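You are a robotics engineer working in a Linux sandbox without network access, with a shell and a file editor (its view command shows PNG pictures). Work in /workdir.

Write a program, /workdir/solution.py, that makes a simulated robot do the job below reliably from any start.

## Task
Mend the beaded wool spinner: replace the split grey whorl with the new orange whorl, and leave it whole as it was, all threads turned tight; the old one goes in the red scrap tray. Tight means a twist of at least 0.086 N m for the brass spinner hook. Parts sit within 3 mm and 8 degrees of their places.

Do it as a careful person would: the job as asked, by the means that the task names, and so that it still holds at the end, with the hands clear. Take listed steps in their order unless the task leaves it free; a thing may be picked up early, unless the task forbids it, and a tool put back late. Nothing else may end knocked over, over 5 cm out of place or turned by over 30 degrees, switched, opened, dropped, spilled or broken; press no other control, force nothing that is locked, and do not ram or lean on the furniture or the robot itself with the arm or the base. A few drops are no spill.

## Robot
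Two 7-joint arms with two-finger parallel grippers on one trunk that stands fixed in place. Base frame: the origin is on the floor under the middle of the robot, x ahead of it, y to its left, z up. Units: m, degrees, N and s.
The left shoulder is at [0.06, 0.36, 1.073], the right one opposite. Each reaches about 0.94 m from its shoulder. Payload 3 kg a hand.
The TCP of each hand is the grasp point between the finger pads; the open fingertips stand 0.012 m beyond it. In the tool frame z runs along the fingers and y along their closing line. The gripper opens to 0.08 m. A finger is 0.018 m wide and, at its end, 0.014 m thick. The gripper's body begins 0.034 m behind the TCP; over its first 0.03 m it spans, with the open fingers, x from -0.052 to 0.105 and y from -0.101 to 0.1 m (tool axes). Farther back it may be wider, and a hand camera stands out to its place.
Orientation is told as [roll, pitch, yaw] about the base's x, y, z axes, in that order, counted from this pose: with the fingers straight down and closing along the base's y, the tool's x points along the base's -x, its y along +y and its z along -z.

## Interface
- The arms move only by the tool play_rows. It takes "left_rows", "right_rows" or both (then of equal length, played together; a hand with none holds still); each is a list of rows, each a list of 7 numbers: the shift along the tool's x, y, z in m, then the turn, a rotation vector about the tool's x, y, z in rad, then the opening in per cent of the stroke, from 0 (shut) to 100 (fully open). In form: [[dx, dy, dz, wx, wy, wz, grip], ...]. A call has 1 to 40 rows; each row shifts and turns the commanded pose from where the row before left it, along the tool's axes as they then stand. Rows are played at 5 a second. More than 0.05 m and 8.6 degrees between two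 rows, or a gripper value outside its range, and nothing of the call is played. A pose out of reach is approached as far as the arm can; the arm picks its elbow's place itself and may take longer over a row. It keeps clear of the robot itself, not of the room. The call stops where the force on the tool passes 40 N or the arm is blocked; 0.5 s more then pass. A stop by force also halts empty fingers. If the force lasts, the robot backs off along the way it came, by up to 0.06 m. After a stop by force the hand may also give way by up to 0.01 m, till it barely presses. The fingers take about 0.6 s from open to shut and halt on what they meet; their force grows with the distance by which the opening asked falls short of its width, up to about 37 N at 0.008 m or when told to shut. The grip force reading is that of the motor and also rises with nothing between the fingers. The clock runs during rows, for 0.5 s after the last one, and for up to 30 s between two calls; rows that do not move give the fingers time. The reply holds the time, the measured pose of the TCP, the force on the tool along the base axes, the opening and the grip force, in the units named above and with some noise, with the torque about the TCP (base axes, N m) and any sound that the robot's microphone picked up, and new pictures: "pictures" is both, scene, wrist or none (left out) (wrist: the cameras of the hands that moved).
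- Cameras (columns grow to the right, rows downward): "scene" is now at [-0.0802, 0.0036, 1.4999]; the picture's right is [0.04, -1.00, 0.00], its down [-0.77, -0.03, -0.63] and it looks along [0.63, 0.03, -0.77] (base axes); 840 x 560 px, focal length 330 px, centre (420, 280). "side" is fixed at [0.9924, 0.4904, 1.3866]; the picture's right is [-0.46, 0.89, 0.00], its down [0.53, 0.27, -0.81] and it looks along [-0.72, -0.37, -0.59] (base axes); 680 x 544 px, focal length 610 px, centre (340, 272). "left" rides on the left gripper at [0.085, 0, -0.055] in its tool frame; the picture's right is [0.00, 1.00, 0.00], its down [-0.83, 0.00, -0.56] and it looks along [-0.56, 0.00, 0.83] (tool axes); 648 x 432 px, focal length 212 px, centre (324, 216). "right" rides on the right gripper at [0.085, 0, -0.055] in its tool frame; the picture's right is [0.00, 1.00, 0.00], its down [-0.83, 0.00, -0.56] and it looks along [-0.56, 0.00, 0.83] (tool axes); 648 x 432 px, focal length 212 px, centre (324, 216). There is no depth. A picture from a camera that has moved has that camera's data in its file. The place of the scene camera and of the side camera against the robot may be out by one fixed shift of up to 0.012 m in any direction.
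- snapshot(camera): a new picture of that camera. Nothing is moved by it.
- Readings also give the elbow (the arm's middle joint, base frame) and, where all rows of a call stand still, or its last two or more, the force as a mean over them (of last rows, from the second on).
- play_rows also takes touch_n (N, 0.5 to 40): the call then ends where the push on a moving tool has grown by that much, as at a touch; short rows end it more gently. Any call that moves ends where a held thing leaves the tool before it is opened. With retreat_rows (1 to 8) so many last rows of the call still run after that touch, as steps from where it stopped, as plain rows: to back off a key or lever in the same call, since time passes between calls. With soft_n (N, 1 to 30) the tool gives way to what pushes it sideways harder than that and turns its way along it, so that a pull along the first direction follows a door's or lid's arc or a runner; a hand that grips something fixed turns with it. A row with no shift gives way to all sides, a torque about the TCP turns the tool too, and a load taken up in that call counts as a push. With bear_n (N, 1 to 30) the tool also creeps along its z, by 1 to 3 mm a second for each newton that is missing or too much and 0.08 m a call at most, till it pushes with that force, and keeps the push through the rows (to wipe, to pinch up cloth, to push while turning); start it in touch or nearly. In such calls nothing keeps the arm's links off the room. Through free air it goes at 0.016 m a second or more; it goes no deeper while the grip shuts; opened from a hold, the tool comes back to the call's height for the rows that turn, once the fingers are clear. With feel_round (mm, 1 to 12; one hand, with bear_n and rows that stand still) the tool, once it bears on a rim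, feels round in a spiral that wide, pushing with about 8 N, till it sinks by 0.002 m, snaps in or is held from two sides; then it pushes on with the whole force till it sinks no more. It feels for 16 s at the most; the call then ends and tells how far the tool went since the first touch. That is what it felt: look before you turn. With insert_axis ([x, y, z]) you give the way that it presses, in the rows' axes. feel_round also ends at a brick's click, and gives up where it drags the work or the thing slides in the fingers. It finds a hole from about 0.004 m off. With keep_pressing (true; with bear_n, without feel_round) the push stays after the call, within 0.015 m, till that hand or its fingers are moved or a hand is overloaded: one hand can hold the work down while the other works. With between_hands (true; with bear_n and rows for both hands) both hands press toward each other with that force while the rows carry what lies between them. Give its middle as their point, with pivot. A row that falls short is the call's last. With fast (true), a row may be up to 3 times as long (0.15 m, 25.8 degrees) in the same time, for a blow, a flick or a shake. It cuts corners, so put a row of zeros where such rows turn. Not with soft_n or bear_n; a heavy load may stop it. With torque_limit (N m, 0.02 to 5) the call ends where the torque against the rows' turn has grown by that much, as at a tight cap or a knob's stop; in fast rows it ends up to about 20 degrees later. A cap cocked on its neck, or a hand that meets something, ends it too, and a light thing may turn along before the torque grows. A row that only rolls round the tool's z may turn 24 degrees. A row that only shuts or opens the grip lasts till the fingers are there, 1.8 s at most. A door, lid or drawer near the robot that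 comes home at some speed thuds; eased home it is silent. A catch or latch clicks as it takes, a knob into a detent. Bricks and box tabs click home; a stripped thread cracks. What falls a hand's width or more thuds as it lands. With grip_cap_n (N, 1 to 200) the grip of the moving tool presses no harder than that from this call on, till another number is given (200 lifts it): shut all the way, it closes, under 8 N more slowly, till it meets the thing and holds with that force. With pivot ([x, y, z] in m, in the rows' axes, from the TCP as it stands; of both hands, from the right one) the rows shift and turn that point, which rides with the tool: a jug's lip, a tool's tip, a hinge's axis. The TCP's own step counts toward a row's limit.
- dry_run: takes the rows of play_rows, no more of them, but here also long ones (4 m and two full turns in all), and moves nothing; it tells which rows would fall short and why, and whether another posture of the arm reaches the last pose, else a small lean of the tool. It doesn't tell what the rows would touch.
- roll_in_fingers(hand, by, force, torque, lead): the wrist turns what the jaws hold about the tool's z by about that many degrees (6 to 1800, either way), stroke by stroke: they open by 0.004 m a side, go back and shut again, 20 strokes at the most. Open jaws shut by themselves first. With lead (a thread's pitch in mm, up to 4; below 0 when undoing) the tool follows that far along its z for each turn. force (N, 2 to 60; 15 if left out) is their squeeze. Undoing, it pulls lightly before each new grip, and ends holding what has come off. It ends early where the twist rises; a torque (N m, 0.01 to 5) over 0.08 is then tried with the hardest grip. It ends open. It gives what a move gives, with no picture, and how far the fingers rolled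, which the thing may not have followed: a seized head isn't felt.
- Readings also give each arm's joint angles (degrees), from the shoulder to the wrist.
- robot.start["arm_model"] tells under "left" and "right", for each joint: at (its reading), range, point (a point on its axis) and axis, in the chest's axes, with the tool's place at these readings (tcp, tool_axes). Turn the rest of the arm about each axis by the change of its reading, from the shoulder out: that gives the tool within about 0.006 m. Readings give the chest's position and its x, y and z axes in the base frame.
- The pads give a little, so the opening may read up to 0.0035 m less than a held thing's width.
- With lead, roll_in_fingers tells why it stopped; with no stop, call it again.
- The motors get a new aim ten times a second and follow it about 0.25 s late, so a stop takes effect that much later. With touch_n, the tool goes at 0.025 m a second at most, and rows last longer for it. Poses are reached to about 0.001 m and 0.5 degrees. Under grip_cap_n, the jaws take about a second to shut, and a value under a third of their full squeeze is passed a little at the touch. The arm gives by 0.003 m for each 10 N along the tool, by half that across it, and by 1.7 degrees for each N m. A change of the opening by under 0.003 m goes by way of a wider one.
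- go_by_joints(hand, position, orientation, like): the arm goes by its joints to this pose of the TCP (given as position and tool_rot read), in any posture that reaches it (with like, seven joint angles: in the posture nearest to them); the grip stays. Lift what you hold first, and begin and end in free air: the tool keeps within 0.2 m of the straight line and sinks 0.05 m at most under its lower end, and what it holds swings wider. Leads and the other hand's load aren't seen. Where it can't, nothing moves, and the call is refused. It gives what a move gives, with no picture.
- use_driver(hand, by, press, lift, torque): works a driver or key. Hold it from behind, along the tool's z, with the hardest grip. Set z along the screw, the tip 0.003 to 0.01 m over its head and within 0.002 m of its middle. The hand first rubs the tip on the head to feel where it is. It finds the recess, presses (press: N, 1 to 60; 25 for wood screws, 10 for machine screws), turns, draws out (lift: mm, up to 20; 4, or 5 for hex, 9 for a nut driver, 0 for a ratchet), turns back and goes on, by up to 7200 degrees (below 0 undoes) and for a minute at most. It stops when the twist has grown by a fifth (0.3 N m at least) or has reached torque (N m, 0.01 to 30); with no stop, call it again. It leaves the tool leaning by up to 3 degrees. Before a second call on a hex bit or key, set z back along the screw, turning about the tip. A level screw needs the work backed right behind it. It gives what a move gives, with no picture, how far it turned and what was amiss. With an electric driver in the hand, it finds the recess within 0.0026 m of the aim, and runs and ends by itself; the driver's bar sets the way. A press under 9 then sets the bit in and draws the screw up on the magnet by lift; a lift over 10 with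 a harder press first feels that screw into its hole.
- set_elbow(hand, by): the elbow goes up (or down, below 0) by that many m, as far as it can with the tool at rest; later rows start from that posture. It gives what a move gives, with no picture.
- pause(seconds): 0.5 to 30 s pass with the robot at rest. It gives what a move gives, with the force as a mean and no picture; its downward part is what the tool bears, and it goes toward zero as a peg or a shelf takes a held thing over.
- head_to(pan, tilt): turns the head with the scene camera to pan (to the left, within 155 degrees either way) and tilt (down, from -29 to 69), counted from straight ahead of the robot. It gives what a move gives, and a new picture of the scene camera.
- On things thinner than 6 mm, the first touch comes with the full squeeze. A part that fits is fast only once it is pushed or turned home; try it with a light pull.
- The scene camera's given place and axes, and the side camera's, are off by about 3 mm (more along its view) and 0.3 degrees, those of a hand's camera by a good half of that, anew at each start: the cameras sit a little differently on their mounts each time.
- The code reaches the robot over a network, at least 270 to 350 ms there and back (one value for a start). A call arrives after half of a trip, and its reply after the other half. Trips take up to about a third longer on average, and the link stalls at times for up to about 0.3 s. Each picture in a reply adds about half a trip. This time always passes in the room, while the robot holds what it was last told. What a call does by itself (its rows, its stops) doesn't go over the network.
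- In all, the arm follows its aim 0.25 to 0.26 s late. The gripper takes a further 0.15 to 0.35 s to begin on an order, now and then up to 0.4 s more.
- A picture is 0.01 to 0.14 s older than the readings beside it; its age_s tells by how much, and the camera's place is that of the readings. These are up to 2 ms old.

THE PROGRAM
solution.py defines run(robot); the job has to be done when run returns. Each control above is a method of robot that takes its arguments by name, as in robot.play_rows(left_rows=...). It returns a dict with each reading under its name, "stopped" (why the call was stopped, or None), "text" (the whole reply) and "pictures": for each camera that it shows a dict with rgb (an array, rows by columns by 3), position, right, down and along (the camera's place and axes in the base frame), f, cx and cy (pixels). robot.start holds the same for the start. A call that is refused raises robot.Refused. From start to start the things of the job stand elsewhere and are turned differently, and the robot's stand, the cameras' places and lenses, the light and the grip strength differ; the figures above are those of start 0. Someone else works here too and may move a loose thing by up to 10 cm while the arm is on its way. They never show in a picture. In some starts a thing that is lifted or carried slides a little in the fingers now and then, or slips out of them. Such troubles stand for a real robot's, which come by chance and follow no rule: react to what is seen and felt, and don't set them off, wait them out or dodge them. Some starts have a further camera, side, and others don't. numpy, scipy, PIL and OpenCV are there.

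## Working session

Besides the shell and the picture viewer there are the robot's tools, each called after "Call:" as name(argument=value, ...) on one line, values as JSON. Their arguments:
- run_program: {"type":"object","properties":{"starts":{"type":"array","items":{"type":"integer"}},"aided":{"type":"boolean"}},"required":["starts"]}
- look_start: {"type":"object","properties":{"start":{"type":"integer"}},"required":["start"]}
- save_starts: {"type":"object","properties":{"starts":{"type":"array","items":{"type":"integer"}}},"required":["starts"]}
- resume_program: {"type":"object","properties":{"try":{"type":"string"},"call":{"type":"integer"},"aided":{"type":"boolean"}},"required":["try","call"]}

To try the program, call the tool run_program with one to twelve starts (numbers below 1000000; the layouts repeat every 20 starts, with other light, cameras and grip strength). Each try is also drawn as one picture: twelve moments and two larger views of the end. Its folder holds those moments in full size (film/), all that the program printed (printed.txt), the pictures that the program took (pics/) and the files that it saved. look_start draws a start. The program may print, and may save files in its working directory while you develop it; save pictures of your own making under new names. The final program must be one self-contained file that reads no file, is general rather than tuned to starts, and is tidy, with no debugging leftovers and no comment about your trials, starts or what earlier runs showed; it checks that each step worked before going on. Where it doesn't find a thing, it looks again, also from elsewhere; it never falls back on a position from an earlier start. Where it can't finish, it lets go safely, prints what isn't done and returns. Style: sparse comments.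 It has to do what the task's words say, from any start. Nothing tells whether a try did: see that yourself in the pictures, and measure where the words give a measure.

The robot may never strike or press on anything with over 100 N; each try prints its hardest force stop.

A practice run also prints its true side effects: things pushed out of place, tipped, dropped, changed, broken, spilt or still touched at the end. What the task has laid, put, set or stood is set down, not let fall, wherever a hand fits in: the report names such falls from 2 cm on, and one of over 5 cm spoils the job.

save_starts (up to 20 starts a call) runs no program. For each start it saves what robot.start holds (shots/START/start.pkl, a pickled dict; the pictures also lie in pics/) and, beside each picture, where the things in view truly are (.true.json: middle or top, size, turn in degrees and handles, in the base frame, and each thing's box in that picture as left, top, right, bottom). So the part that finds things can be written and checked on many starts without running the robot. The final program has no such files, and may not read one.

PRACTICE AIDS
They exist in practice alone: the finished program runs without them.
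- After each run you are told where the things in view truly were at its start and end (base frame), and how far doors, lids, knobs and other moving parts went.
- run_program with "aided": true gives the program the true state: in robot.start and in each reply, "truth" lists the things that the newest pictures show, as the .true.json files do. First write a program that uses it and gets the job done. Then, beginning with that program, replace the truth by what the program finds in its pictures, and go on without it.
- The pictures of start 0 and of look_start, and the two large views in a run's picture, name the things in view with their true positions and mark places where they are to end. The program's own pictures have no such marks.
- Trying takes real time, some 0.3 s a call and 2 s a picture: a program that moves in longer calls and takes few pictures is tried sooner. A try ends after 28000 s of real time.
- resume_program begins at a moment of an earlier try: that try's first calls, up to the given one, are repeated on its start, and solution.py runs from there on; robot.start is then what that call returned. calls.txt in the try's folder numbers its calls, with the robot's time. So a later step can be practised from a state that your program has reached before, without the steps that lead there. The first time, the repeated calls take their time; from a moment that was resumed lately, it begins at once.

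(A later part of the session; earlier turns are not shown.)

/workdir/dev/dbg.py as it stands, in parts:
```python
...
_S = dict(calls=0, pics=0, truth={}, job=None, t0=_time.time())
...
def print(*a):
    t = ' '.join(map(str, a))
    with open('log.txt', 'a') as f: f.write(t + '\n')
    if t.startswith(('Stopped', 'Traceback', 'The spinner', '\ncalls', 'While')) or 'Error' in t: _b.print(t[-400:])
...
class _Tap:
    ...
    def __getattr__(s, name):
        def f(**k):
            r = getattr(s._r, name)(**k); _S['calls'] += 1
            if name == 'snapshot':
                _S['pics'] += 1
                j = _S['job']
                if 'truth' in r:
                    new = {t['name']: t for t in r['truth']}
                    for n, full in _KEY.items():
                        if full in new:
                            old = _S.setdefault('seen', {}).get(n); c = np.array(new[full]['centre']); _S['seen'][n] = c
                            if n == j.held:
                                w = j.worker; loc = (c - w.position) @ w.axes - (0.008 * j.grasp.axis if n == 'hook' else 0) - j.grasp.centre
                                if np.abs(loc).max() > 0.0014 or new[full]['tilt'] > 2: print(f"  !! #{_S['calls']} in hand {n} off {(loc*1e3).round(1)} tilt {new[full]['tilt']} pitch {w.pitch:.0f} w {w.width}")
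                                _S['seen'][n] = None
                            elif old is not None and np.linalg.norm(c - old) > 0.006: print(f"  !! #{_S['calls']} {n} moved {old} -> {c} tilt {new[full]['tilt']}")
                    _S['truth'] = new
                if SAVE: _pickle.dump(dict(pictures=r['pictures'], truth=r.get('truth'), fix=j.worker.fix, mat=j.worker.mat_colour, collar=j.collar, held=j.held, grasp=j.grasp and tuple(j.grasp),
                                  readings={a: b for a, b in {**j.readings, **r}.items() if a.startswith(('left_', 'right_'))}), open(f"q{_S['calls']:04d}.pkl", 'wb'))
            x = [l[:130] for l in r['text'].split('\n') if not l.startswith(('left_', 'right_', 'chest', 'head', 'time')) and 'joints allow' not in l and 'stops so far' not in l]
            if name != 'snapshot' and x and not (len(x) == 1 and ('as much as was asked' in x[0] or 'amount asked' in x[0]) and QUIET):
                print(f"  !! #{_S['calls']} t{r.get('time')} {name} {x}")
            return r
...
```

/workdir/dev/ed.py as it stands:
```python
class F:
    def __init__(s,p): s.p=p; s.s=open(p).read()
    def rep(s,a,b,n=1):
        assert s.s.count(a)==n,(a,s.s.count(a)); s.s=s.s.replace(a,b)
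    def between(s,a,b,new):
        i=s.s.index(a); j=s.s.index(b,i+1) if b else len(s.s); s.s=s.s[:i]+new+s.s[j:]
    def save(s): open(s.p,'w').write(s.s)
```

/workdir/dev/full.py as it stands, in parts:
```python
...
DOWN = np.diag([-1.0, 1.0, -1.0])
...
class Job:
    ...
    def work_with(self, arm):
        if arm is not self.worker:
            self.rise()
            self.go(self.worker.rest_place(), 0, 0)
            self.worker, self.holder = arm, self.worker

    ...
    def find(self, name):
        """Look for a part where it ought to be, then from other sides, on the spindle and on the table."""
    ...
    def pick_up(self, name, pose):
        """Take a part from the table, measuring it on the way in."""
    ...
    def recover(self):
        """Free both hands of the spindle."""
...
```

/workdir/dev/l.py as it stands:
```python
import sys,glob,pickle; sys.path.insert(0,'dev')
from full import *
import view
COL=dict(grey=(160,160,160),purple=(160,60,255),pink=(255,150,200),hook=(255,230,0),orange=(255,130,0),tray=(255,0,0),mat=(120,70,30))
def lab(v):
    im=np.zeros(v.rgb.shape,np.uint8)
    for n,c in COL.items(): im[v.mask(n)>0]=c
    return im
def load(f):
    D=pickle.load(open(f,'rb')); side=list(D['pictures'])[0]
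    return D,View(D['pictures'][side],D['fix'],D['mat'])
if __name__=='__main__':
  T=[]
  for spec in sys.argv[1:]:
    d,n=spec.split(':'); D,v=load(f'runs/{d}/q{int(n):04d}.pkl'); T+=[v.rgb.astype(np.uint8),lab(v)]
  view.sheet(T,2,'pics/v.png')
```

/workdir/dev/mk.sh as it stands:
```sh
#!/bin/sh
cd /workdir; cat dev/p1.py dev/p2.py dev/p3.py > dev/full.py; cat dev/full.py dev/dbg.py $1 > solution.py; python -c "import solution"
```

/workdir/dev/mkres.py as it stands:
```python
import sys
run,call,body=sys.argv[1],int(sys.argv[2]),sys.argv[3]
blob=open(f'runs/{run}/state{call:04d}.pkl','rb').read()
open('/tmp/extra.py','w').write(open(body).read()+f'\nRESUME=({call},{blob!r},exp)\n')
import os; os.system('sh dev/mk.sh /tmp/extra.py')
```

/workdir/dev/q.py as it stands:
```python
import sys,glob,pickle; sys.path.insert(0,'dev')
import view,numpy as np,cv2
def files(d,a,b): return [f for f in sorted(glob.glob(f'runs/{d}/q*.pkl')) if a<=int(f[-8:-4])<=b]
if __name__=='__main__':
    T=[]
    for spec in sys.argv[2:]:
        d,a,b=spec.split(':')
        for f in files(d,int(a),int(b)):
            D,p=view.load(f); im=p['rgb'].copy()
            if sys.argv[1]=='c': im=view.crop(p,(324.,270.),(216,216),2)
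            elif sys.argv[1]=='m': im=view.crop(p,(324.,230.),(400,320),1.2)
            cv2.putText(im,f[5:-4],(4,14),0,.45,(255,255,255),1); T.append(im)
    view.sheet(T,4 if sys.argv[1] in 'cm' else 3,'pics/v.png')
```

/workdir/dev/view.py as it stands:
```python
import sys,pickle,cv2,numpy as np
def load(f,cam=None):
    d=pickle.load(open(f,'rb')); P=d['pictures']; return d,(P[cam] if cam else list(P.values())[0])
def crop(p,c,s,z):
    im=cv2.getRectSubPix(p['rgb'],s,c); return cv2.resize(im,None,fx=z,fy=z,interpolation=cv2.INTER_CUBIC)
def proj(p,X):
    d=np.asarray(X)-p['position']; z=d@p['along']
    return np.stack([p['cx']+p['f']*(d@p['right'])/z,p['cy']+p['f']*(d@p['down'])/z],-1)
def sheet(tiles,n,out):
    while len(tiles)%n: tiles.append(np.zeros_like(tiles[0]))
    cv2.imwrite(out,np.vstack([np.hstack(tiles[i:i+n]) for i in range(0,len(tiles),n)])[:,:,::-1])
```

```bash
cd /workdir; for s in 46 55 59 74; do echo == $s; grep -E "Could not|lie |plan_grip|!!" runs/025_start$s/log.txt | cut -c1-210 | head -50; done
```

```text
== 46
  !! #119 hook moved [0.568 0.006 0.923] -> [0.57  0.006 0.936] tilt 0
  !! #127 in hand hook off [ 1.5 -0.6 -0.7] tilt 1 pitch 0 w 0.017
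  #232 plan_grip(orange,P([0.4849 0.0114 0.7547] [0. 0.])) -> (-60.0000,-12,0.0682,[ 0.0018 -0.      0.0084]) 
  #266 plan_grip(purple,P([ 0.458  -0.0417  0.7547] [0. 0.])) -> (20.0000,0,0.0331,[-0.    -0.     0.007]) 
  #272 lie purple tilt 0 az 0 [purple [0.459, -0.04, 0.755] y-124.0 t0] views 2
  !! #288 in hand purple off [ 2.3  0.3 -0.9] tilt 1 pitch -0 w 0.0175
  #320 plan_grip(pink,P([ 0.4941 -0.0642  0.7547] [0. 0.])) -> (10.0000,0,0.0331,[-0.    -0.     0.007]) 
  !! #326 hook moved [ 0.531 -0.095  0.763] -> [ 0.579 -0.055  0.763] tilt 0
  #326 lie pink tilt 0 az 0 [pink [0.494, -0.063, 0.755] y-174.0 t0] views 2
  #359 plan_grip(hook,P([ 0.579  -0.0557  0.7547] [0. 0.])) -> (-230.0000,-25,0.0316,[ 0.0041 -0.      0.0088]) 
  !! #360 t612.2 play_rows ['left hand out of reach, approached as far as the arm can: row 29 (row 29: the arm is stretched; short by 0.005 m and 6.0 degrees)']
Could not screw on the hook: the hand met something on the way. Trying again.
  #369 plan_grip(hook,P([ 0.5801 -0.0556  0.7547] [0. 0.])) -> None 
  #370 plan_grip(hook,P([ 0.5801 -0.0556  0.7547] [0. 0.])) -> (-20.0000,44,0.0316,[-0.0069 -0.      0.0071]) 
  !! #376 t645.3 play_rows ['right hand out of reach, approached as far as the arm can: row 7 (row 7: the arm is stretched; short by 0.041 m and 6.0 degrees)']
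Could not screw on the hook: the hand met something on the way. Trying again.
  #386 plan_grip(hook,P([ 0.5802 -0.0564  0.7547] [0. 0.])) -> (-20.0000,30,0.0316,[-0.0049 -0.      0.0086]) 
  !! #387 t671.9 play_rows ['left hand out of reach, approached as far as the arm can: row 6 (row 6: the arm is stretched; short by 0.028 m and 4.0 degrees)']
Could not screw on the hook: the hand met something on the way. Trying again.
  #396 plan_grip(hook,P([ 0.5803 -0.0555  0.7547] [0. 0.])) -> (-20.0000,30,0.0316,[-0.0049 -0.      0.0086]) 
  !! #397 t693.1 play_rows ['left hand out of reach, approached as far as the arm can: row 5 (row 5: the arm is stretched; short by 0.024 m and 3.0 degrees)']
Could not screw on the hook: the hand met something on the way. Trying again.
  #406 plan_grip(hook,P([ 0.575  -0.0567  0.7547] [0. 0.])) -> (-220.0000,-18,0.0316,[ 0.0028 -0.      0.0087]) 
  #412 lie hook tilt 0 az 0 [hook [0.579, -0.055, 0.763] y86.0 t0] views 2
  !! #423 in hand hook off [-1.5  0.2  1.2] tilt 0 pitch -18 w 0.0169
  #433 plan_grip(hook,P([ 0.4713 -0.0346  0.7547] [0. 0.])) -> (10.0000,0,0.0316,[-0.    -0.     0.007]) 
  #439 lie hook tilt 0 az 0 [hook [0.472, -0.034, 0.763] y-54.0 t0] views 2
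== 55
  !! #126 hook moved [0.567 0.076 0.923] -> [0.566 0.075 0.935] tilt 0
  !! #217 in hand grey off [-1.6  0.  -1.1] tilt 3 pitch 0 w 0.0526
  !! #221 in hand grey off [-1.   0.2 -1.2] tilt 3 pitch 0 w 0.0526
  #235 plan_grip(orange,P([0.4483 0.0404 0.7547] [0. 0.])) -> (-180.0000,-12,0.0622,[ 0.0024 -0.      0.0114]) 
  #276 plan_grip(purple,P([0.5032 0.0086 0.7547] [0. 0.])) -> (-100.0000,0,0.0331,[-0.    -0.     0.007]) 
  #282 lie purple tilt 0 az 0 [purple [0.504, 0.007, 0.755] y-160.0 t0] views 2
  #314 plan_grip(pink,P([0.6068 0.1901 0.7547] [0. 0.])) -> (-80.0000,0,0.0331,[-0.    -0.     0.007]) 
  #320 lie pink tilt 0 az 0 [pink [0.607, 0.189, 0.755] y82.0 t0] views 2
  #353 plan_grip(hook,P([ 0.5273 -0.0212  0.7547] [0. 0.])) -> (40.0000,0,0.0316,[-0.    -0.     0.007]) 
  #359 lie hook tilt 0 az 0 [hook [0.529, -0.022, 0.763] y84.0 t0] views 2
== 59
  !! #120 hook moved [0.637 0.006 0.923] -> [0.637 0.005 0.934] tilt 1
  #228 plan_grip(orange,P([ 0.6438 -0.1578  0.7547] [0. 0.])) -> (-50.0000,0,0.0682,[-0.    -0.     0.007]) 
  !! #247 in hand orange off [0.2 0.4 2.9] tilt 0 pitch 0 w 0.0522
  !! #249 in hand orange off [ 1.8 -0.2 -0.1] tilt 1 pitch 0 w 0.0522
  #266 plan_grip(purple,P([0.7494 0.0379 0.7547] [0. 0.])) -> (-20.0000,0,0.0331,[-0.    -0.     0.007]) 
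  #272 lie purple tilt 0 az 0 [purple [0.749, 0.039, 0.755] y-166.0 t0] views 2
  !! #285 in hand purple off [ 1.5 -0.4 -1.2] tilt 1 pitch -0 w 0.0174
  #303 plan_grip(pink,P([ 0.5403 -0.0345  0.7547] [0. 0.])) -> (10.0000,0,0.0331,[-0.    -0.     0.007]) 
  #309 lie pink tilt 0 az 0 [pink [0.541, -0.034, 0.755] y179.0 t0] views 2
  !! #323 in hand pink off [-0.6  0.1  1.4] tilt 13 pitch 0 w 0.017
  !! #325 in hand pink off [ 1.6  0.3 -1.2] tilt 13 pitch 0 w 0.017
  #345 plan_grip(hook,P([ 0.5977 -0.0933  0.7547] [0. 0.])) -> (30.0000,0,0.0316,[-0.    -0.     0.007]) 
  #351 lie hook tilt 0 az 0 [hook [0.599, -0.092, 0.763] y92.0 t0] views 2
  !! #373 in hand hook off [0.  0.3 1.5] tilt 0 pitch 0 w 0.017
== 74
  !! #125 hook moved [0.602 0.041 0.923] -> [0.603 0.041 0.934] tilt 1
  !! #133 in hand hook off [-0.2  0.5  1.7] tilt 3 pitch -0 w 0.0169
  !! #185 in hand purple off [-0.4  0.3  2.5] tilt 20 pitch -0 w 0.0173
  #230 plan_grip(orange,P([0.5078 0.0357 0.7548] [0. 0.])) -> (-40.0000,0,0.0682,[-0.    -0.     0.007]) 
Could not put on the new orange whorl: it does not go over the pin. Trying again.
  #378 plan_grip(orange,P([0.5877 0.1168 0.7548] [0. 0.])) -> (-40.0000,0,0.0682,[-0.    -0.     0.007]) 
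Could not put on the new orange whorl: it does not go over the pin. Trying again.
  #527 plan_grip(orange,P([0.508  0.0179 0.7548] [0. 0.])) -> (-20.0000,0,0.0682,[-0.    -0.     0.007]) 
  !! #547 in hand orange off [ 0.4 -0.3  5.4] tilt 2 pitch 0 w 0.0519
  #569 plan_grip(purple,P([0.6442 0.1546 0.7548] [0. 0.])) -> (-70.0000,0,0.0331,[-0.    -0.     0.007]) 
  #575 lie purple tilt 0 az 0 [purple [0.644, 0.155, 0.755] y147.0 t0] views 2
  !! #588 in hand purple off [ 1.1  0.1 -0. ] tilt 4 pitch 0 w 0.0175
  #606 plan_grip(pink,P([ 0.527  -0.028   0.7548] [0. 0.])) -> (10.0000,0,0.0331,[-0.    -0.     0.007]) 
  #612 lie pink tilt 0 az 0 [pink [0.528, -0.027, 0.755] y180.0 t0] views 2
  #654 plan_grip(hook,P([ 0.564  -0.0585  0.7548] [0. 0.])) -> (40.0000,0,0.0316,[-0.    -0.     0.007]) 
  #660 lie hook tilt 0 az 0 [hook [0.564, -0.058, 0.763] y91.0 t0] views 2
```

```bash
cd /workdir; sed -n '/#2[0-9][0-9] t.* > bring(orange/,/#56[0-9] /p' runs/025_start74/log.txt | cut -c1-230 | head -90
```

```text
#226 t405.9 > bring(orange,thread_on,is_seated)
  #230 survey {'orange': [0.508, 0.036], 'hook': [0.564, -0.058], 'pink': [0.529, -0.028], 'purple': [0.644, 0.154], 'grey': [0.701, 0.09]} tray ([0.6942 0.0916 0.7588],45) spots 169 seen ['grey', 'orange', 'purple', 'pink', 'hook
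#230 t410.4 > pick_up(orange,P([0.5078 0.0357 0.7548] [0. 0.]))
  #230 plan_grip(orange,P([0.5078 0.0357 0.7548] [0. 0.])) -> (-40.0000,0,0.0682,[-0.    -0.     0.007]) 
  #246 note_grasp(orange,P([0.509  0.0368 0.7547] [-0.  0.])) -> None [orange [0.509, 0.037, 0.755] y32.0 t0] grasp [-0.5697  0.      7.8639] lp 0.2 w 0.0525
#247 t436.2 > thread_on()
  #252 sight(pin,-42.5100,0.2320) -> P([0.6064 0.0325 0.9118] [ 0. -0.]) [shaft [0.601, 0.041, 0.83] y-131.0 t2] collar [0.605  0.0351] grasp [-1.1645  0.      7.7632]
  #256 peck([0.6064 0.0325 0.9118],0.0070) -> -0.0001 off [1.1 0.  0.1] F [0.1, -0.1, 1.5]
  #262 peck([0.6064 0.0325 0.9118],0.0070) -> -0.0001 off [0.2 0.3 0.1] F [1.0, 0.3, 0.0]
  #266 peck([0.6053 0.0335 0.9118],0.0070) -> -0.0001 off [ 0.3 -0.2  0.1] F [-0.6, 0.5, 0.2]
  #274 peck([0.6076 0.0315 0.9118],0.0070) -> -0.0003 off [-0.3 -0.2  0.3] F [0.1, -0.4, -0.3]
  #282 peck([0.6073 0.0334 0.9118],0.0070) -> -0.0000 off [0.1 0.1 0. ] F [-0.6, 0.0, 0.5]
  #289 peck([0.6056 0.0316 0.9118],0.0070) -> 0.0002 off [ 0.4  0.2 -0.2] F [0.4, -0.1, 0.7]
  #293 peck([0.6042 0.0345 0.9118],0.0070) -> -0.0001 off [-0.1  0.1  0.1] F [0.1, 0.7, 0.0]
  #297 peck([0.6087 0.0304 0.9118],0.0070) -> -0.0002 off [ 0.2 -0.2  0.2] F [0.2, -1.0, -0.1]
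  #303 sight(pin,-42.7904,0.2320) -> P([0.6089 0.0283 0.9118] [0. 0.]) [shaft [0.601, 0.04, 0.83] y-131.0 t2] collar [0.6074 0.0309] grasp [-0.7944  0.      7.4077]
  #311 peck([0.6089 0.0283 0.9118],0.0070) -> -0.0005 off [-0.1  1.   0.5] F [-0.6, 0.1, 1.0]
  #315 peck([0.6089 0.0283 0.9118],0.0070) -> -0.0003 off [ 0.6 -0.6  0.3] F [0.8, -0.6, 0.4]
  #323 peck([0.6078 0.0294 0.9118],0.0070) -> -0.0003 off [0.5 0.3 0.3] F [0.4, -0.3, 0.6]
  #331 peck([0.61   0.0273 0.9118],0.0070) -> -0.0004 off [ 0.8 -0.3  0.4] F [-0.5, 0.3, 0.2]
  #339 peck([0.6097 0.0292 0.9118],0.0070) -> -0.0005 off [ 0.4 -0.   0.5] F [-0.4, -0.5, 0.4]
  #347 peck([0.6081 0.0275 0.9118],0.0070) -> -0.0004 off [ 0.9 -1.1  0.4] F [0.5, -0.1, -0.3]
  #355 peck([0.6067 0.0304 0.9118],0.0070) -> -0.0005 off [ 0.3 -0.4  0.5] F [0.4, 1.1, 0.2]
  #363 peck([0.6111 0.0263 0.9118],0.0070) -> -0.0004 off [0.1 0.1 0.4] F [1.1, -0.2, -0.4]
#364 t587.4 > park()
Could not put on the new orange whorl: it does not go over the pin. Trying again.
#373 t607.3 > bring(orange,thread_on,is_seated)
  #378 survey {'hook': [0.564, -0.059], 'pink': [0.527, -0.028], 'purple': [0.644, 0.155], 'grey': [0.698, 0.087], 'orange': [0.588, 0.117]} tray ([0.6948 0.0911 0.7588],45) spots 216 seen ['grey', 'orange', 'purple', 'pink', 'hoo
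#378 t613.5 > pick_up(orange,P([0.5877 0.1168 0.7548] [0. 0.]))
  #378 plan_grip(orange,P([0.5877 0.1168 0.7548] [0. 0.])) -> (-40.0000,0,0.0682,[-0.    -0.     0.007]) 
  #394 note_grasp(orange,P([0.5882 0.1171 0.7551] [-0.  0.])) -> None [orange [0.589, 0.117, 0.755] y32.0 t0] grasp [-0.2283  0.      7.1399] lp 0.1 w 0.0525
#395 t638.5 > thread_on()
  #400 sight(pin,-43.0000,0.1394) -> P([0.6104 0.0277 0.9118] [ 0. -0.]) [shaft [0.601, 0.04, 0.83] y-131.0 t2] collar [0.6084 0.0299] grasp [-1.0911  0.      7.4476]
  #404 peck([0.6104 0.0277 0.9118],0.0070) -> -0.0001 off [-0.7 -0.5  0.1] F [0.4, -0.4, 0.6]
  #412 peck([0.6104 0.0277 0.9118],0.0070) -> -0.0002 off [0.2 0.8 0.2] F [0.3, -0.2, 0.0]
  #420 peck([0.6093 0.0287 0.9118],0.0070) -> -0.0002 off [ 0.6 -0.7  0.2] F [-0.2, 0.2, 0.4]
  #428 peck([0.6115 0.0267 0.9118],0.0070) -> -0.0000 off [ 0.6 -0.   0. ] F [-0.1, -0.2, 0.0]
  #436 peck([0.6112 0.0286 0.9118],0.0070) -> -0.0001 off [-0.3  1.1  0.1] F [0.5, -0.3, 1.0]
  #444 peck([0.6096 0.0268 0.9118],0.0070) -> -0.0004 off [-0.   0.4  0.4] F [0.3, -0.3, 0.6]
  #448 peck([0.6082 0.0298 0.9118],0.0070) -> -0.0000 off [0.4 0.2 0. ] F [0.2, -0.2, 0.7]
  #456 peck([0.6126 0.0257 0.9118],0.0070) -> -0.0003 off [-0.2  0.2  0.3] F [-0.5, -0.7, 0.4]
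  #462 sight(pin,-43.0342,0.1394) -> P([0.6107 0.026  0.9118] [ 0. -0.]) [shaft [0.601, 0.041, 0.83] y-131.0 t2] collar [0.6092 0.0286] grasp [-1.4154  0.      7.5323]
  #466 peck([0.6107 0.026  0.9118],0.0070) -> -0.0000 off [-0.  -0.9  0. ] F [0.1, 0.6, 0.2]
  #471 peck([0.6107 0.026  0.9118],0.0070) -> -0.0001 off [0.2 0.4 0.1] F [-0.1, 0.1, 0.1]
  #479 peck([0.6096 0.027  0.9118],0.0070) -> 0.0002 off [-0.1  0.1 -0.2] F [0.1, 0.1, 0.8]
  #487 peck([0.6118 0.0249 0.9118],0.0070) -> -0.0000 off [-0.2  0.   0. ] F [-1.0, 0.5, -0.3]
  #495 peck([0.6115 0.0268 0.9118],0.0070) -> 0.0001 off [ 0.4 -0.7 -0.1] F [0.0, 0.1, 1.1]
  #502 peck([0.6098 0.0251 0.9118],0.0070) -> 0.0001 off [-0.3  0.5 -0.1] F [0.1, -0.3, 1.5]
  #510 peck([0.6085 0.028  0.9118],0.0070) -> -0.0001 off [-0.5 -1.   0.1] F [0.0, -0.8, 0.1]
  #513 peck([0.6128 0.0239 0.9118],0.0070) -> -0.0001 off [ 0.1 -0.2  0.1] F [0.3, 0.2, 1.2]
#514 t794.1 > park()
Could not put on the new orange whorl: it does not go over the pin. Trying again.
#522 t812.9 > bring(orange,thread_on,is_seated)
  #527 survey {'hook': [0.564, -0.059], 'pink': [0.528, -0.027], 'purple': [0.643, 0.154], 'grey': [0.699, 0.088], 'orange': [0.508, 0.018]} tray ([0.6947 0.0909 0.7588],45) spots 164 seen ['grey', 'orange', 'purple', 'pink', 'hoo
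#527 t818.9 > pick_up(orange,P([0.508  0.0179 0.7548] [0. 0.]))
  #527 plan_grip(orange,P([0.508  0.0179 0.7548] [0. 0.])) -> (-20.0000,0,0.0682,[-0.    -0.     0.007]) 
  #543 note_grasp(orange,P([0.5084 0.0174 0.7546] [-0.  0.])) -> None [orange [0.508, 0.017, 0.755] y60.0 t0] grasp [-0.1798  0.      6.5802] lp 0.0 w 0.0524
#544 t844.2 > thread_on()
  !! #547 in hand orange off [ 0.4 -0.3  5.4] tilt 2 pitch 0 w 0.0519
  #549 sight(pin,-23.1004,0.0401) -> P([0.5988 0.0393 0.9118] [-0. -0.]) [shaft [0.601, 0.041, 0.83] y-131.0 t2] collar [0.6018 0.0406] grasp [-0.4255  0.     12.8641]
  #557 peck([0.5988 0.0393 0.9118],0.0070) -> 0.0058 off [ 0.6  0.1 -5.8] F [-0.7, 0.2, -0.1]
  #565 sight(orange,None) -> P([0.6008 0.0407 0.8701] [-0.2  0. ]) [orange [0.601, 0.041, 0.87] y55.0 t1] collar [0.6019 0.0408]
```

```bash
cd /workdir; sed -n '/#35[0-9] t.* > bring(hook/,/#44[0-9] /p' runs/025_start46/log.txt | cut -c1-260 | head -70; sed -n 355,412p runs/025_start46/calls.txt | cut -c1-150
```

```text
#355 t600.1 > bring(hook,screw_on,is_seated)
  #359 survey {'hook': [0.579, -0.056], 'grey': [0.646, 0.06]} tray ([0.6398 0.061  0.7587],3) spots 351 seen ['hook']
#359 t604.9 > pick_up(hook,P([ 0.579  -0.0557  0.7547] [0. 0.]))
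  #359 plan_grip(hook,P([ 0.579  -0.0557  0.7547] [0. 0.])) -> (-230.0000,-25,0.0316,[ 0.0041 -0.      0.0088]) 
  !! #360 t612.2 play_rows ['left hand out of reach, approached as far as the arm can: row 29 (row 29: the arm is stretched; short by 0.005 m and 6.0 degrees)']
Could not screw on the hook: the hand met something on the way. Trying again.
#364 t621.9 > bring(hook,screw_on,is_seated)
  #369 survey {'hook': [0.58, -0.056], 'grey': [0.632, 0.059]} tray ([0.6379 0.0625 0.7587],6) spots 273 seen ['grey', 'hook']
#369 t630.1 > pick_up(hook,P([ 0.5801 -0.0556  0.7547] [0. 0.]))
  #369 plan_grip(hook,P([ 0.5801 -0.0556  0.7547] [0. 0.])) -> None 
  #370 plan_grip(hook,P([ 0.5801 -0.0556  0.7547] [0. 0.])) -> (-20.0000,44,0.0316,[-0.0069 -0.      0.0071]) 
  #375 survey {'hook': [0.577, -0.056], 'grey': [0.632, 0.059]} tray ([0.6374 0.0612 0.7587],3) spots 372 seen ['hook']
  !! #376 t645.3 play_rows ['right hand out of reach, approached as far as the arm can: row 7 (row 7: the arm is stretched; short by 0.041 m and 6.0 degrees)']
Could not screw on the hook: the hand met something on the way. Trying again.
#380 t657.9 > bring(hook,screw_on,is_seated)
  #386 survey {'hook': [0.58, -0.056], 'grey': [0.632, 0.059]} tray ([0.6394 0.0604 0.7587],3) spots 340 seen ['hook']
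#386 t668.8 > pick_up(hook,P([ 0.5802 -0.0564  0.7547] [0. 0.]))
  #386 plan_grip(hook,P([ 0.5802 -0.0564  0.7547] [0. 0.])) -> (-20.0000,30,0.0316,[-0.0049 -0.      0.0086]) 
  !! #387 t671.9 play_rows ['left hand out of reach, approached as far as the arm can: row 6 (row 6: the arm is stretched; short by 0.028 m and 4.0 degrees)']
Could not screw on the hook: the hand met something on the way. Trying again.
#391 t683.0 > bring(hook,screw_on,is_seated)
  #396 survey {'hook': [0.58, -0.056], 'grey': [0.632, 0.059]} tray ([0.6384 0.0603 0.7587],3) spots 332 seen ['hook']
#396 t690.1 > pick_up(hook,P([ 0.5803 -0.0555  0.7547] [0. 0.]))
  #396 plan_grip(hook,P([ 0.5803 -0.0555  0.7547] [0. 0.])) -> (-20.0000,30,0.0316,[-0.0049 -0.      0.0086]) 
  !! #397 t693.1 play_rows ['left hand out of reach, approached as far as the arm can: row 5 (row 5: the arm is stretched; short by 0.024 m and 3.0 degrees)']
Could not screw on the hook: the hand met something on the way. Trying again.
#401 t704.1 > bring(hook,screw_on,is_seated)
  #406 survey {'hook': [0.575, -0.057], 'grey': [0.632, 0.059]} tray ([0.6381 0.0622 0.7587],3) spots 333 seen ['hook']
#406 t710.4 > pick_up(hook,P([ 0.575  -0.0567  0.7547] [0. 0.]))
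  #406 plan_grip(hook,P([ 0.575  -0.0567  0.7547] [0. 0.])) -> (-220.0000,-18,0.0316,[ 0.0028 -0.      0.0087]) 
  #412 lie hook tilt 0 az 0 [hook [0.579, -0.055, 0.763] y86.0 t0] views 2
  #418 note_grasp(hook,P([ 0.5804 -0.0563  0.7558] [-0.  0.])) -> None [hook [0.579, -0.055, 0.763] y86.0 t0] grasp [3.5664 0.     8.9254] lp -18.0 w 0.0169
#419 t735.0 > park()
  !! #423 in hand hook off [-1.5  0.2  1.2] tilt 0 pitch -18 w 0.0169
  #433 survey {'grey': [0.632, 0.059], 'hook': [0.471, -0.035]} tray ([0.64   0.0608 0.7587],3) spots 296 seen ['hook']
#433 t767.7 > pick_up(hook,P([ 0.4713 -0.0346  0.7547] [0. 0.]))
  #433 plan_grip(hook,P([ 0.4713 -0.0346  0.7547] [0. 0.])) -> (10.0000,0,0.0316,[-0.    -0.     0.007]) 
  #439 lie hook tilt 0 az 0 [hook [0.472, -0.034, 0.763] y-54.0 t0] views 2
  #449 note_grasp(hook,P([ 0.4712 -0.0344  0.756 ] [ 0. -0.])) -> None [hook [0.472, -0.035, 0.763] y-54.0 t0] grasp [-0.0744 -0.      6.6507] lp 0.2 w 0.0167
355 600.4 s snapshot
356 602.0 s play_rows
357 602.3 s snapshot
358 604.9 s play_rows
359 605.1 s snapshot
360 612.2 s play_rows
361 617.3 s play_rows
362 618.7 s play_rows
363 619.0 s snapshot
364 621.9 s play_rows
365 624.6 s play_rows
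366 627.2 s play_rows
367 627.5 s snapshot
368 630.1 s play_rows
369 630.4 s snapshot
370 636.8 s play_rows
371 639.4 s play_rows
372 639.7 s snapshot
373 640.2 s snapshot
374 641.9 s play_rows
375 642.2 s snapshot
376 645.3 s play_rows
377 652.6 s play_rows
378 654.0 s play_rows
379 654.3 s snapshot
380 657.9 s play_rows
381 660.2 s play_rows
382 663.5 s play_rows
383 666.7 s play_rows
384 667.0 s snapshot
385 668.8 s play_rows
386 669.1 s snapshot
387 671.9 s play_rows
388 677.4 s play_rows
389 678.4 s play_rows
390 678.6 s snapshot
391 683.0 s play_rows
392 685.4 s play_rows
393 687.3 s play_rows
394 687.6 s snapshot
395 690.1 s play_rows
396 690.4 s snapshot
397 693.1 s play_rows
398 698.6 s play_rows
399 699.6 s play_rows
400 699.9 s snapshot
401 704.1 s play_rows
402 706.4 s play_rows
403 708.4 s play_rows
404 708.7 s snapshot
405 710.4 s play_rows
406 710.7 s snapshot
407 717.2 s play_rows
408 721.9 s play_rows
409 722.9 s play_rows
410 723.2 s snapshot
411 727.3 s play_rows
412 727.6 s snapshot
```

```bash
cd /workdir; python dev/q.py f 025_start74:247:252 025_start74:298:303 025_start74:545:549; cp pics/v.png pics/a.png;  python dev/q.py f 025_start46:359:364 025_start46:376:380 025_start46:387:391 025_start46:397:401 025_start46:406:413; cp pics/v.png pics/b.png; cat dev/t11.py dev/t12.py
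```

```text
import sys; sys.path.insert(0,'dev')
from l import *
KEY = dict(hook='brass spinner hook', pink='pink spinner bead', purple='purple spinner bead', grey='split grey whorl', orange='new orange whorl', tray='red scrap tray', shaft='spinner shaft', board='brown mending board')
def tr(D,name):
    for t in D['truth'] or []:
        if t['name']==KEY[name]: return t
def tile(v,c,name,poses=(),size=(200,170),z=2.4,mask=True):
    px=v.project(c); o=px-np.array(size)/2+0.5
    out=[]
    for im in [v.rgb]+([np.dstack([v.mask(name)*255.]*3)] if mask else []):
        t=cv2.resize(cv2.getRectSubPix(np.uint8(im),size,tuple(px.tolist())),None,fx=z,fy=z,interpolation=cv2.INTER_CUBIC)
        for p,col in zip(poses,[(0,255,0),(0,200,255),(255,0,255)]):
            h=v.hull(p.centre+SHAPE[name]@across(p.axis))[:,0]
            cv2.polylines(t,[np.int32(((h-o+0.5)*z-0.5)*16)],True,col,1,cv2.LINE_AA,4)
        out.append(t)
    return out
if __name__=='__main__':
    T=[]
    for spec in sys.argv[2:]:
        d,n=spec.split(':'); D,v=load(f'runs/{d}/q{int(n):04d}.pkl'); t=tr(D,sys.argv[1]); c=np.array(t['centre'])
        T+=tile(v,c,sys.argv[1],[Pose(c,UP)])
    view.sheet(T,4,'pics/v.png')
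import sys,re,os; sys.path.insert(0,'dev')
from t11 import *
np.set_printoptions(suppress=True,precision=3,linewidth=200)
def runs(pat='runs/02[01]_*'): return [r for r in sorted(glob.glob(pat)) if os.path.exists(r+'/log.txt')]
def qs(r): return sorted(glob.glob(r+'/q*.pkl'))
def mat_of(r):
    f=r+'/mat.npy'
    if os.path.exists(f): return np.load(f)
    Ds=[]
    for q in qs(r):
        D=pickle.load(open(q,'rb'))
        if D['mat'] is not None: break
        Ds.append(D)
    ring = D['collar'] + MAT * UP + lathe([(45, 0), (55, 0), (65, 0)])[None]
    V=[View(list(d['pictures'].values())[0],D['fix']) for d in Ds]
    c=np.vstack([v.sample(v.rgb,ring)[0] for v in V]); c=c[c.min(1)>0]
    t=np.log(c[:,[0,2]]/c[:,[1]]); alike=span(t[:,None]-t)<0.03
    sel=alike[alike.sum(1).argmax()]; m=np.median(c[sel],axis=0)
    print(r,len(c),sel.sum(),m,D['mat'],np.log(m[[0,2]]/m[1])-np.log(D['mat'][[0,2]]/D['mat'][1]))
    np.save(f,m); return m
def load2(q):
    D=pickle.load(open(q,'rb')); return D,View(list(D['pictures'].values())[0],D['fix'],mat_of(os.path.dirname(q)))
if __name__=='__main__':
  for r in runs(): mat_of(r)
  for r in runs():
    S={k:[] for k in('orange','side','foot','grey')}
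    for q in qs(r)[8:]:
        D,v=load2(q)
        def add(k,P):
            S[k].append(np.stack([v.sample(np.float32(a),P[None])[0] for a in (v.hue,v.strength,v.brightness)],1))
        for n in('orange','grey'):
            t=tr(D,n)
            if t and t['tilt']<4 and np.linalg.norm(np.array(t['centre'])-v.position)<0.16 and (t['centre'][2]<0.78 or D['held']==n):
                c=np.array(t['centre']); add(n,c+lathe([(9,6.8),(17,6)]))
                if n=='orange': b=bearing(v.position-c); add('side',c+np.array([0.0269*heading(b+a)+z*UP for a in range(-40,41,5) for z in(-.002,0,.002)]))
        if not D['held'] and 0.2<np.linalg.norm(D['collar']+MAT*UP-v.position) and span(D['collar']-v.position)>0.08:
            c=D['collar']+MAT*UP; b=bearing(v.position-c); add('foot',c+np.array([0.021*heading(b+a)+0.015*UP for a in range(-60,61,10)]))
    print(r[5:],end=' ')
    for k,a in S.items():
        if a:
            a=np.vstack(a); a=a[a[:,2]>0]; p=np.percentile(a,[10,90],axis=0); print(f'| {k} h{p[0,0]:.0f}..{p[1,0]:.0f} s{p[0,1]:.2f}..{p[1,1]:.2f} b{p[0,2]:.2f}..{p[1,2]:.2f}',end=' ')
    print()
```

View /workdir/pics/a.png

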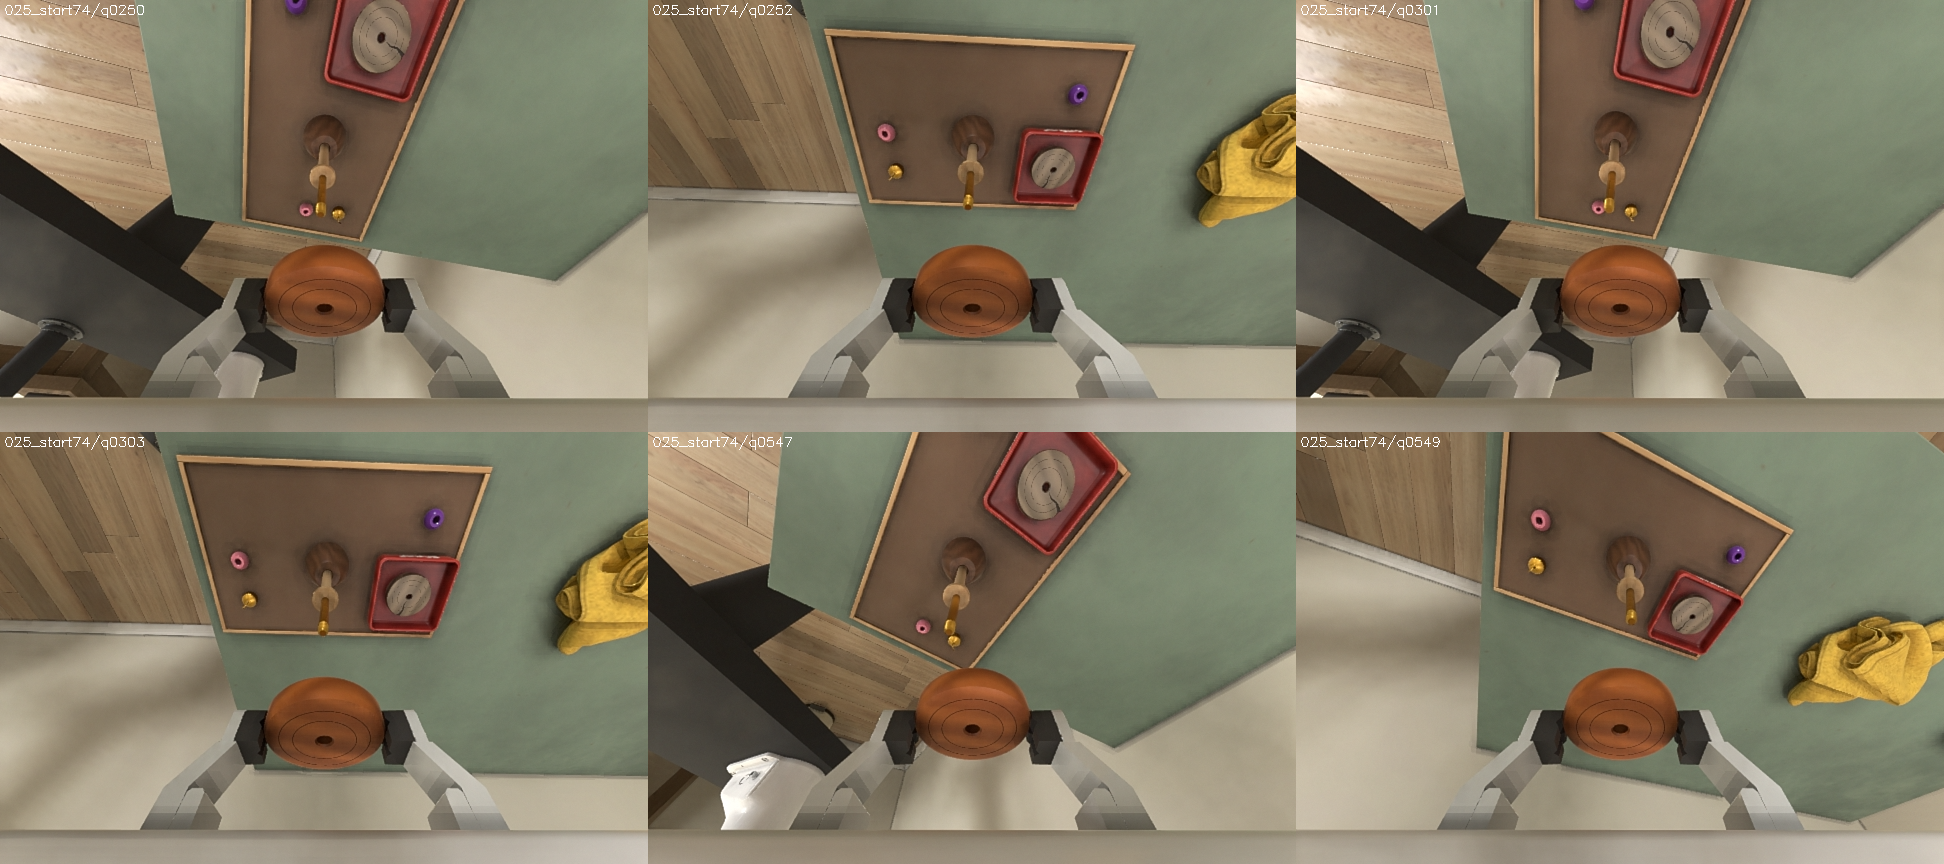

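View /workdir/pics/b.png

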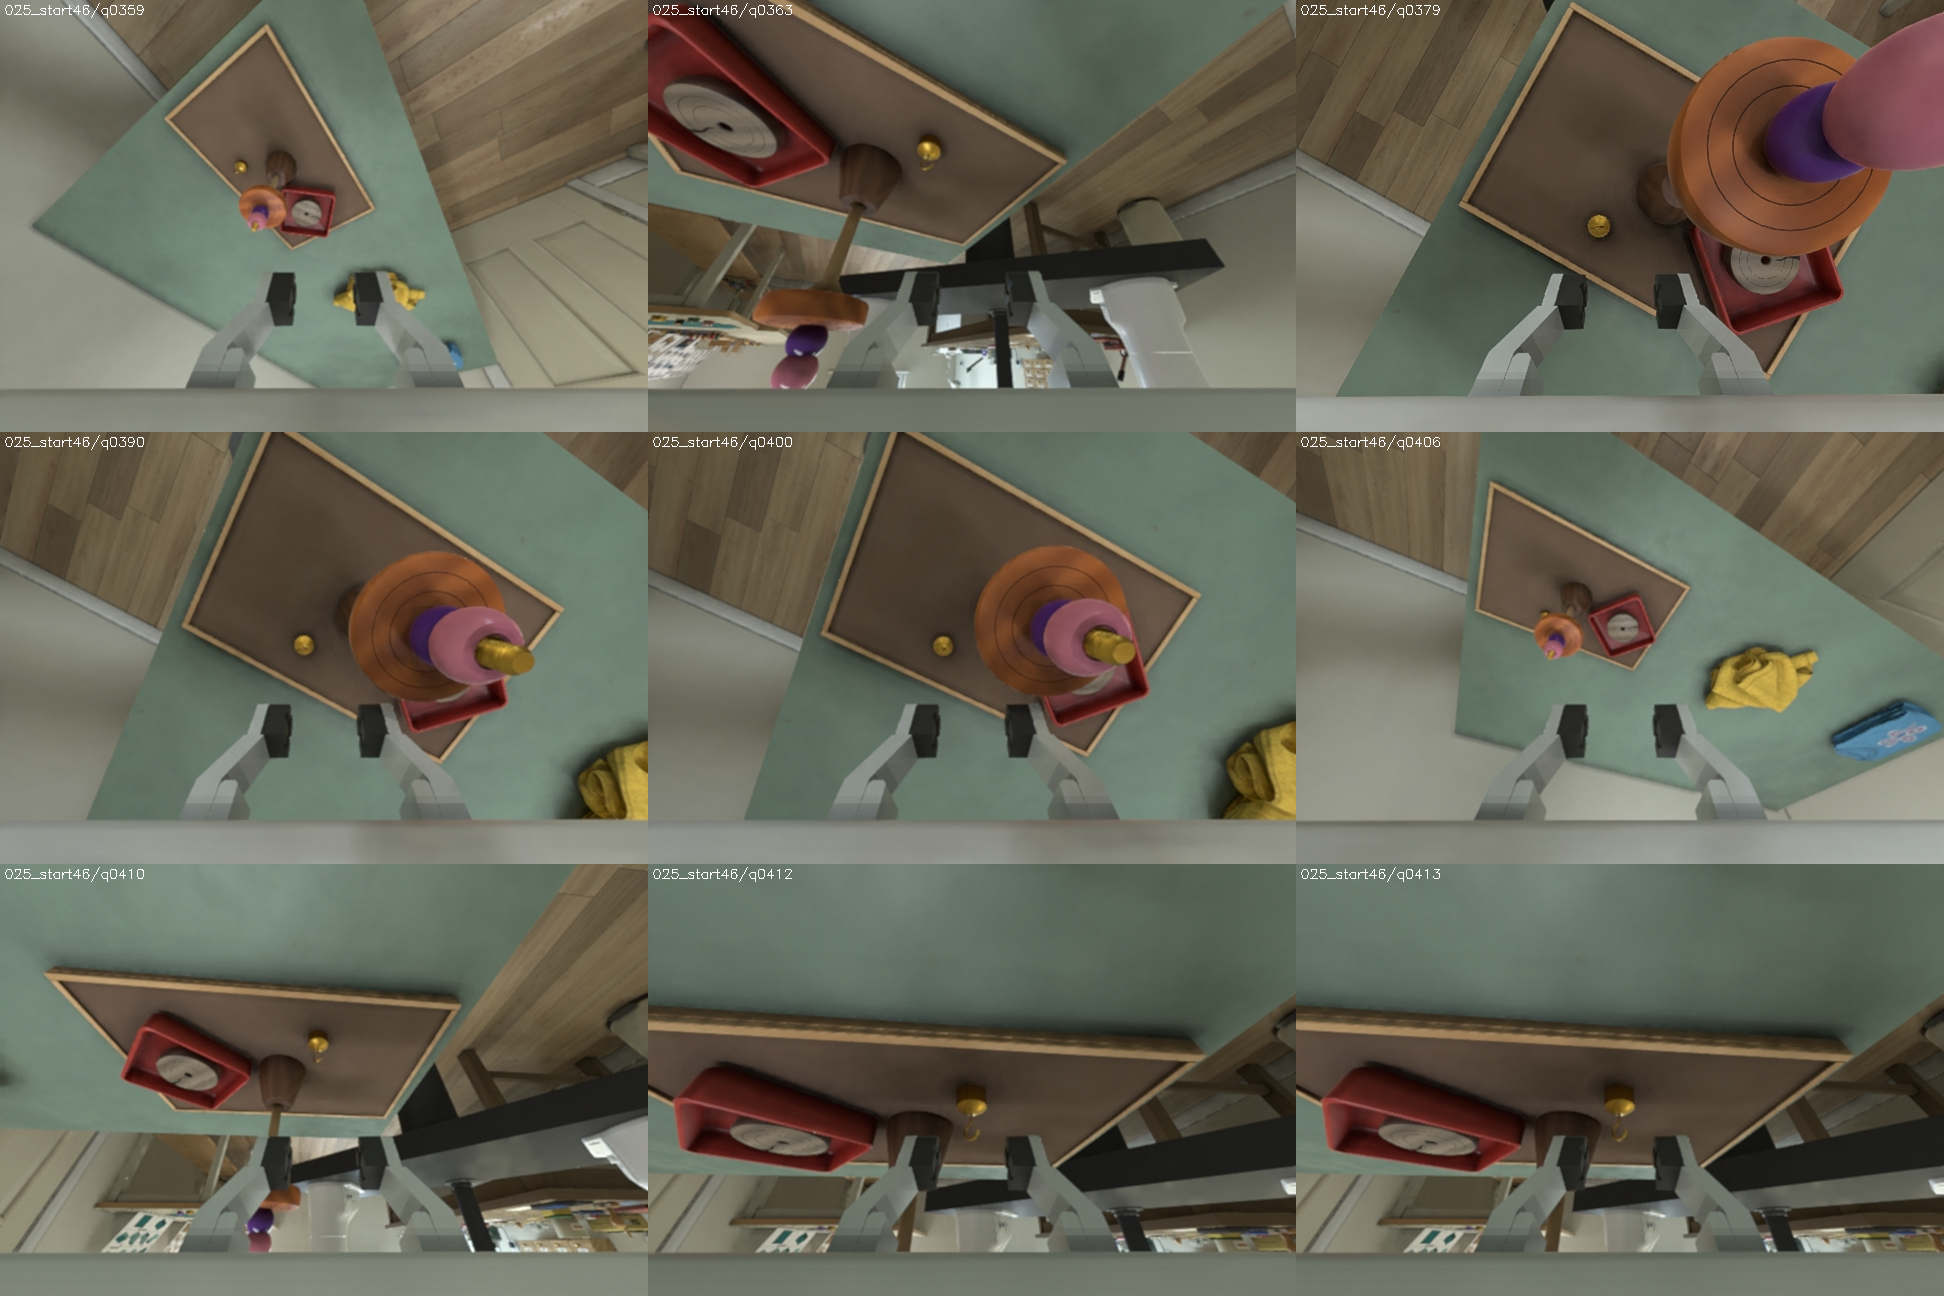

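```bash
cd /workdir; python - <<'E'
import sys; sys.path.insert(0,'dev')
from ed import F
f=F('dev/dbg.py')
f.rep("""            x = [l[:130]""","""            if r.get('stopped') and 'torque' not in r['stopped']:
                s_ = 'left' if 'left_rows' in k else 'right'; j = _S['job']; A_ = Rotation.from_euler('xyz', r[s_ + '_tool_rot'], degrees=True).as_matrix() @ DOWN
                print(f"  ## #{_S['calls']} stop {s_} {r['stopped'][:60]} p {r[s_+'_position']} rot {r[s_+'_tool_rot']} F_tool {(np.array(r[s_+'_contact_force']) @ A_).round(1)} M_tool {(np.array(r[s_+'_moment']) @ A_).round(2)} collar_tool {(j.collar - r[s_+'_position']) @ A_} up_tool {A_[2]}")
            x = [l[:130]""")
f.save()
E
cat > /tmp/b.py <<'E'
def exp(j):
    for _ in range(4):
        try:
            j.recover(); j.work_with(j.main); pose=j.find('hook'); j.pick_up('hook',pose); break
        except Mishap as m: print('FAIL',m)
E
python dev/mkres.py 025_start46 355 /tmp/b.py
```

```text
(no output)
```

Call:
resume_program(try="025_start46", call=355, aided=true)

```text
start 46: the program ran to its end; ended at 713 s after 54 calls; force stops 0; side effects: sp shaft tipped; sp whorl on the floor; sp shaft was pushed out of place; picture: runs/026_start46/film.png
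truly, at the start (base frame, m): new orange whorl middle [0.484, 0.012, 0.755], turned -71.0 degrees; purple spinner bead middle [0.567, 0.006, 0.884], turned -135.0 degrees; pink spinner bead middle [0.567, 0.006, 0.898], turned -135.0 degrees; brass spinner hook middle [0.567, 0.006, 0.92], turned -135.0 degrees; split grey whorl middle [0.567, 0.006, 0.87], turned -135.0 degrees; red scrap tray inside top [0.637, 0.061, 0.754], turned 94.0 degrees; spinner shaft middle [0.567, 0.006, 0.83], turned -135.0 degrees; red scrap tray middle [0.637, 0.061, 0.761], turned 94.0 degrees; brown mending board middle [0.571, 0.009, 0.766], turned -135.0 degrees
truly, at the end (base frame, m): new orange whorl middle [0.919, -0.26, 0.007], turned -35.0 degrees; purple spinner bead middle [0.502, -0.033, 0.757], turned -90.0 degrees; pink spinner bead middle [0.561, 0.175, 0.747], turned 172.0 degrees; brass spinner hook middle [0.571, -0.056, 0.763], turned 86.0 degrees; split grey whorl middle [0.645, 0.063, 0.761], turned 95.0 degrees; red scrap tray inside top [0.631, 0.06, 0.754], turned 94.0 degrees; brown mending board middle [0.564, 0.009, 0.766], turned -135.0 degrees; red scrap tray middle [0.631, 0.06, 0.761], turned 94.0 degrees; spinner shaft middle [0.819, -0.028, 0.749], turned 20.0 degrees

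calls 409 pics 21 sim 712.0 real 549
```

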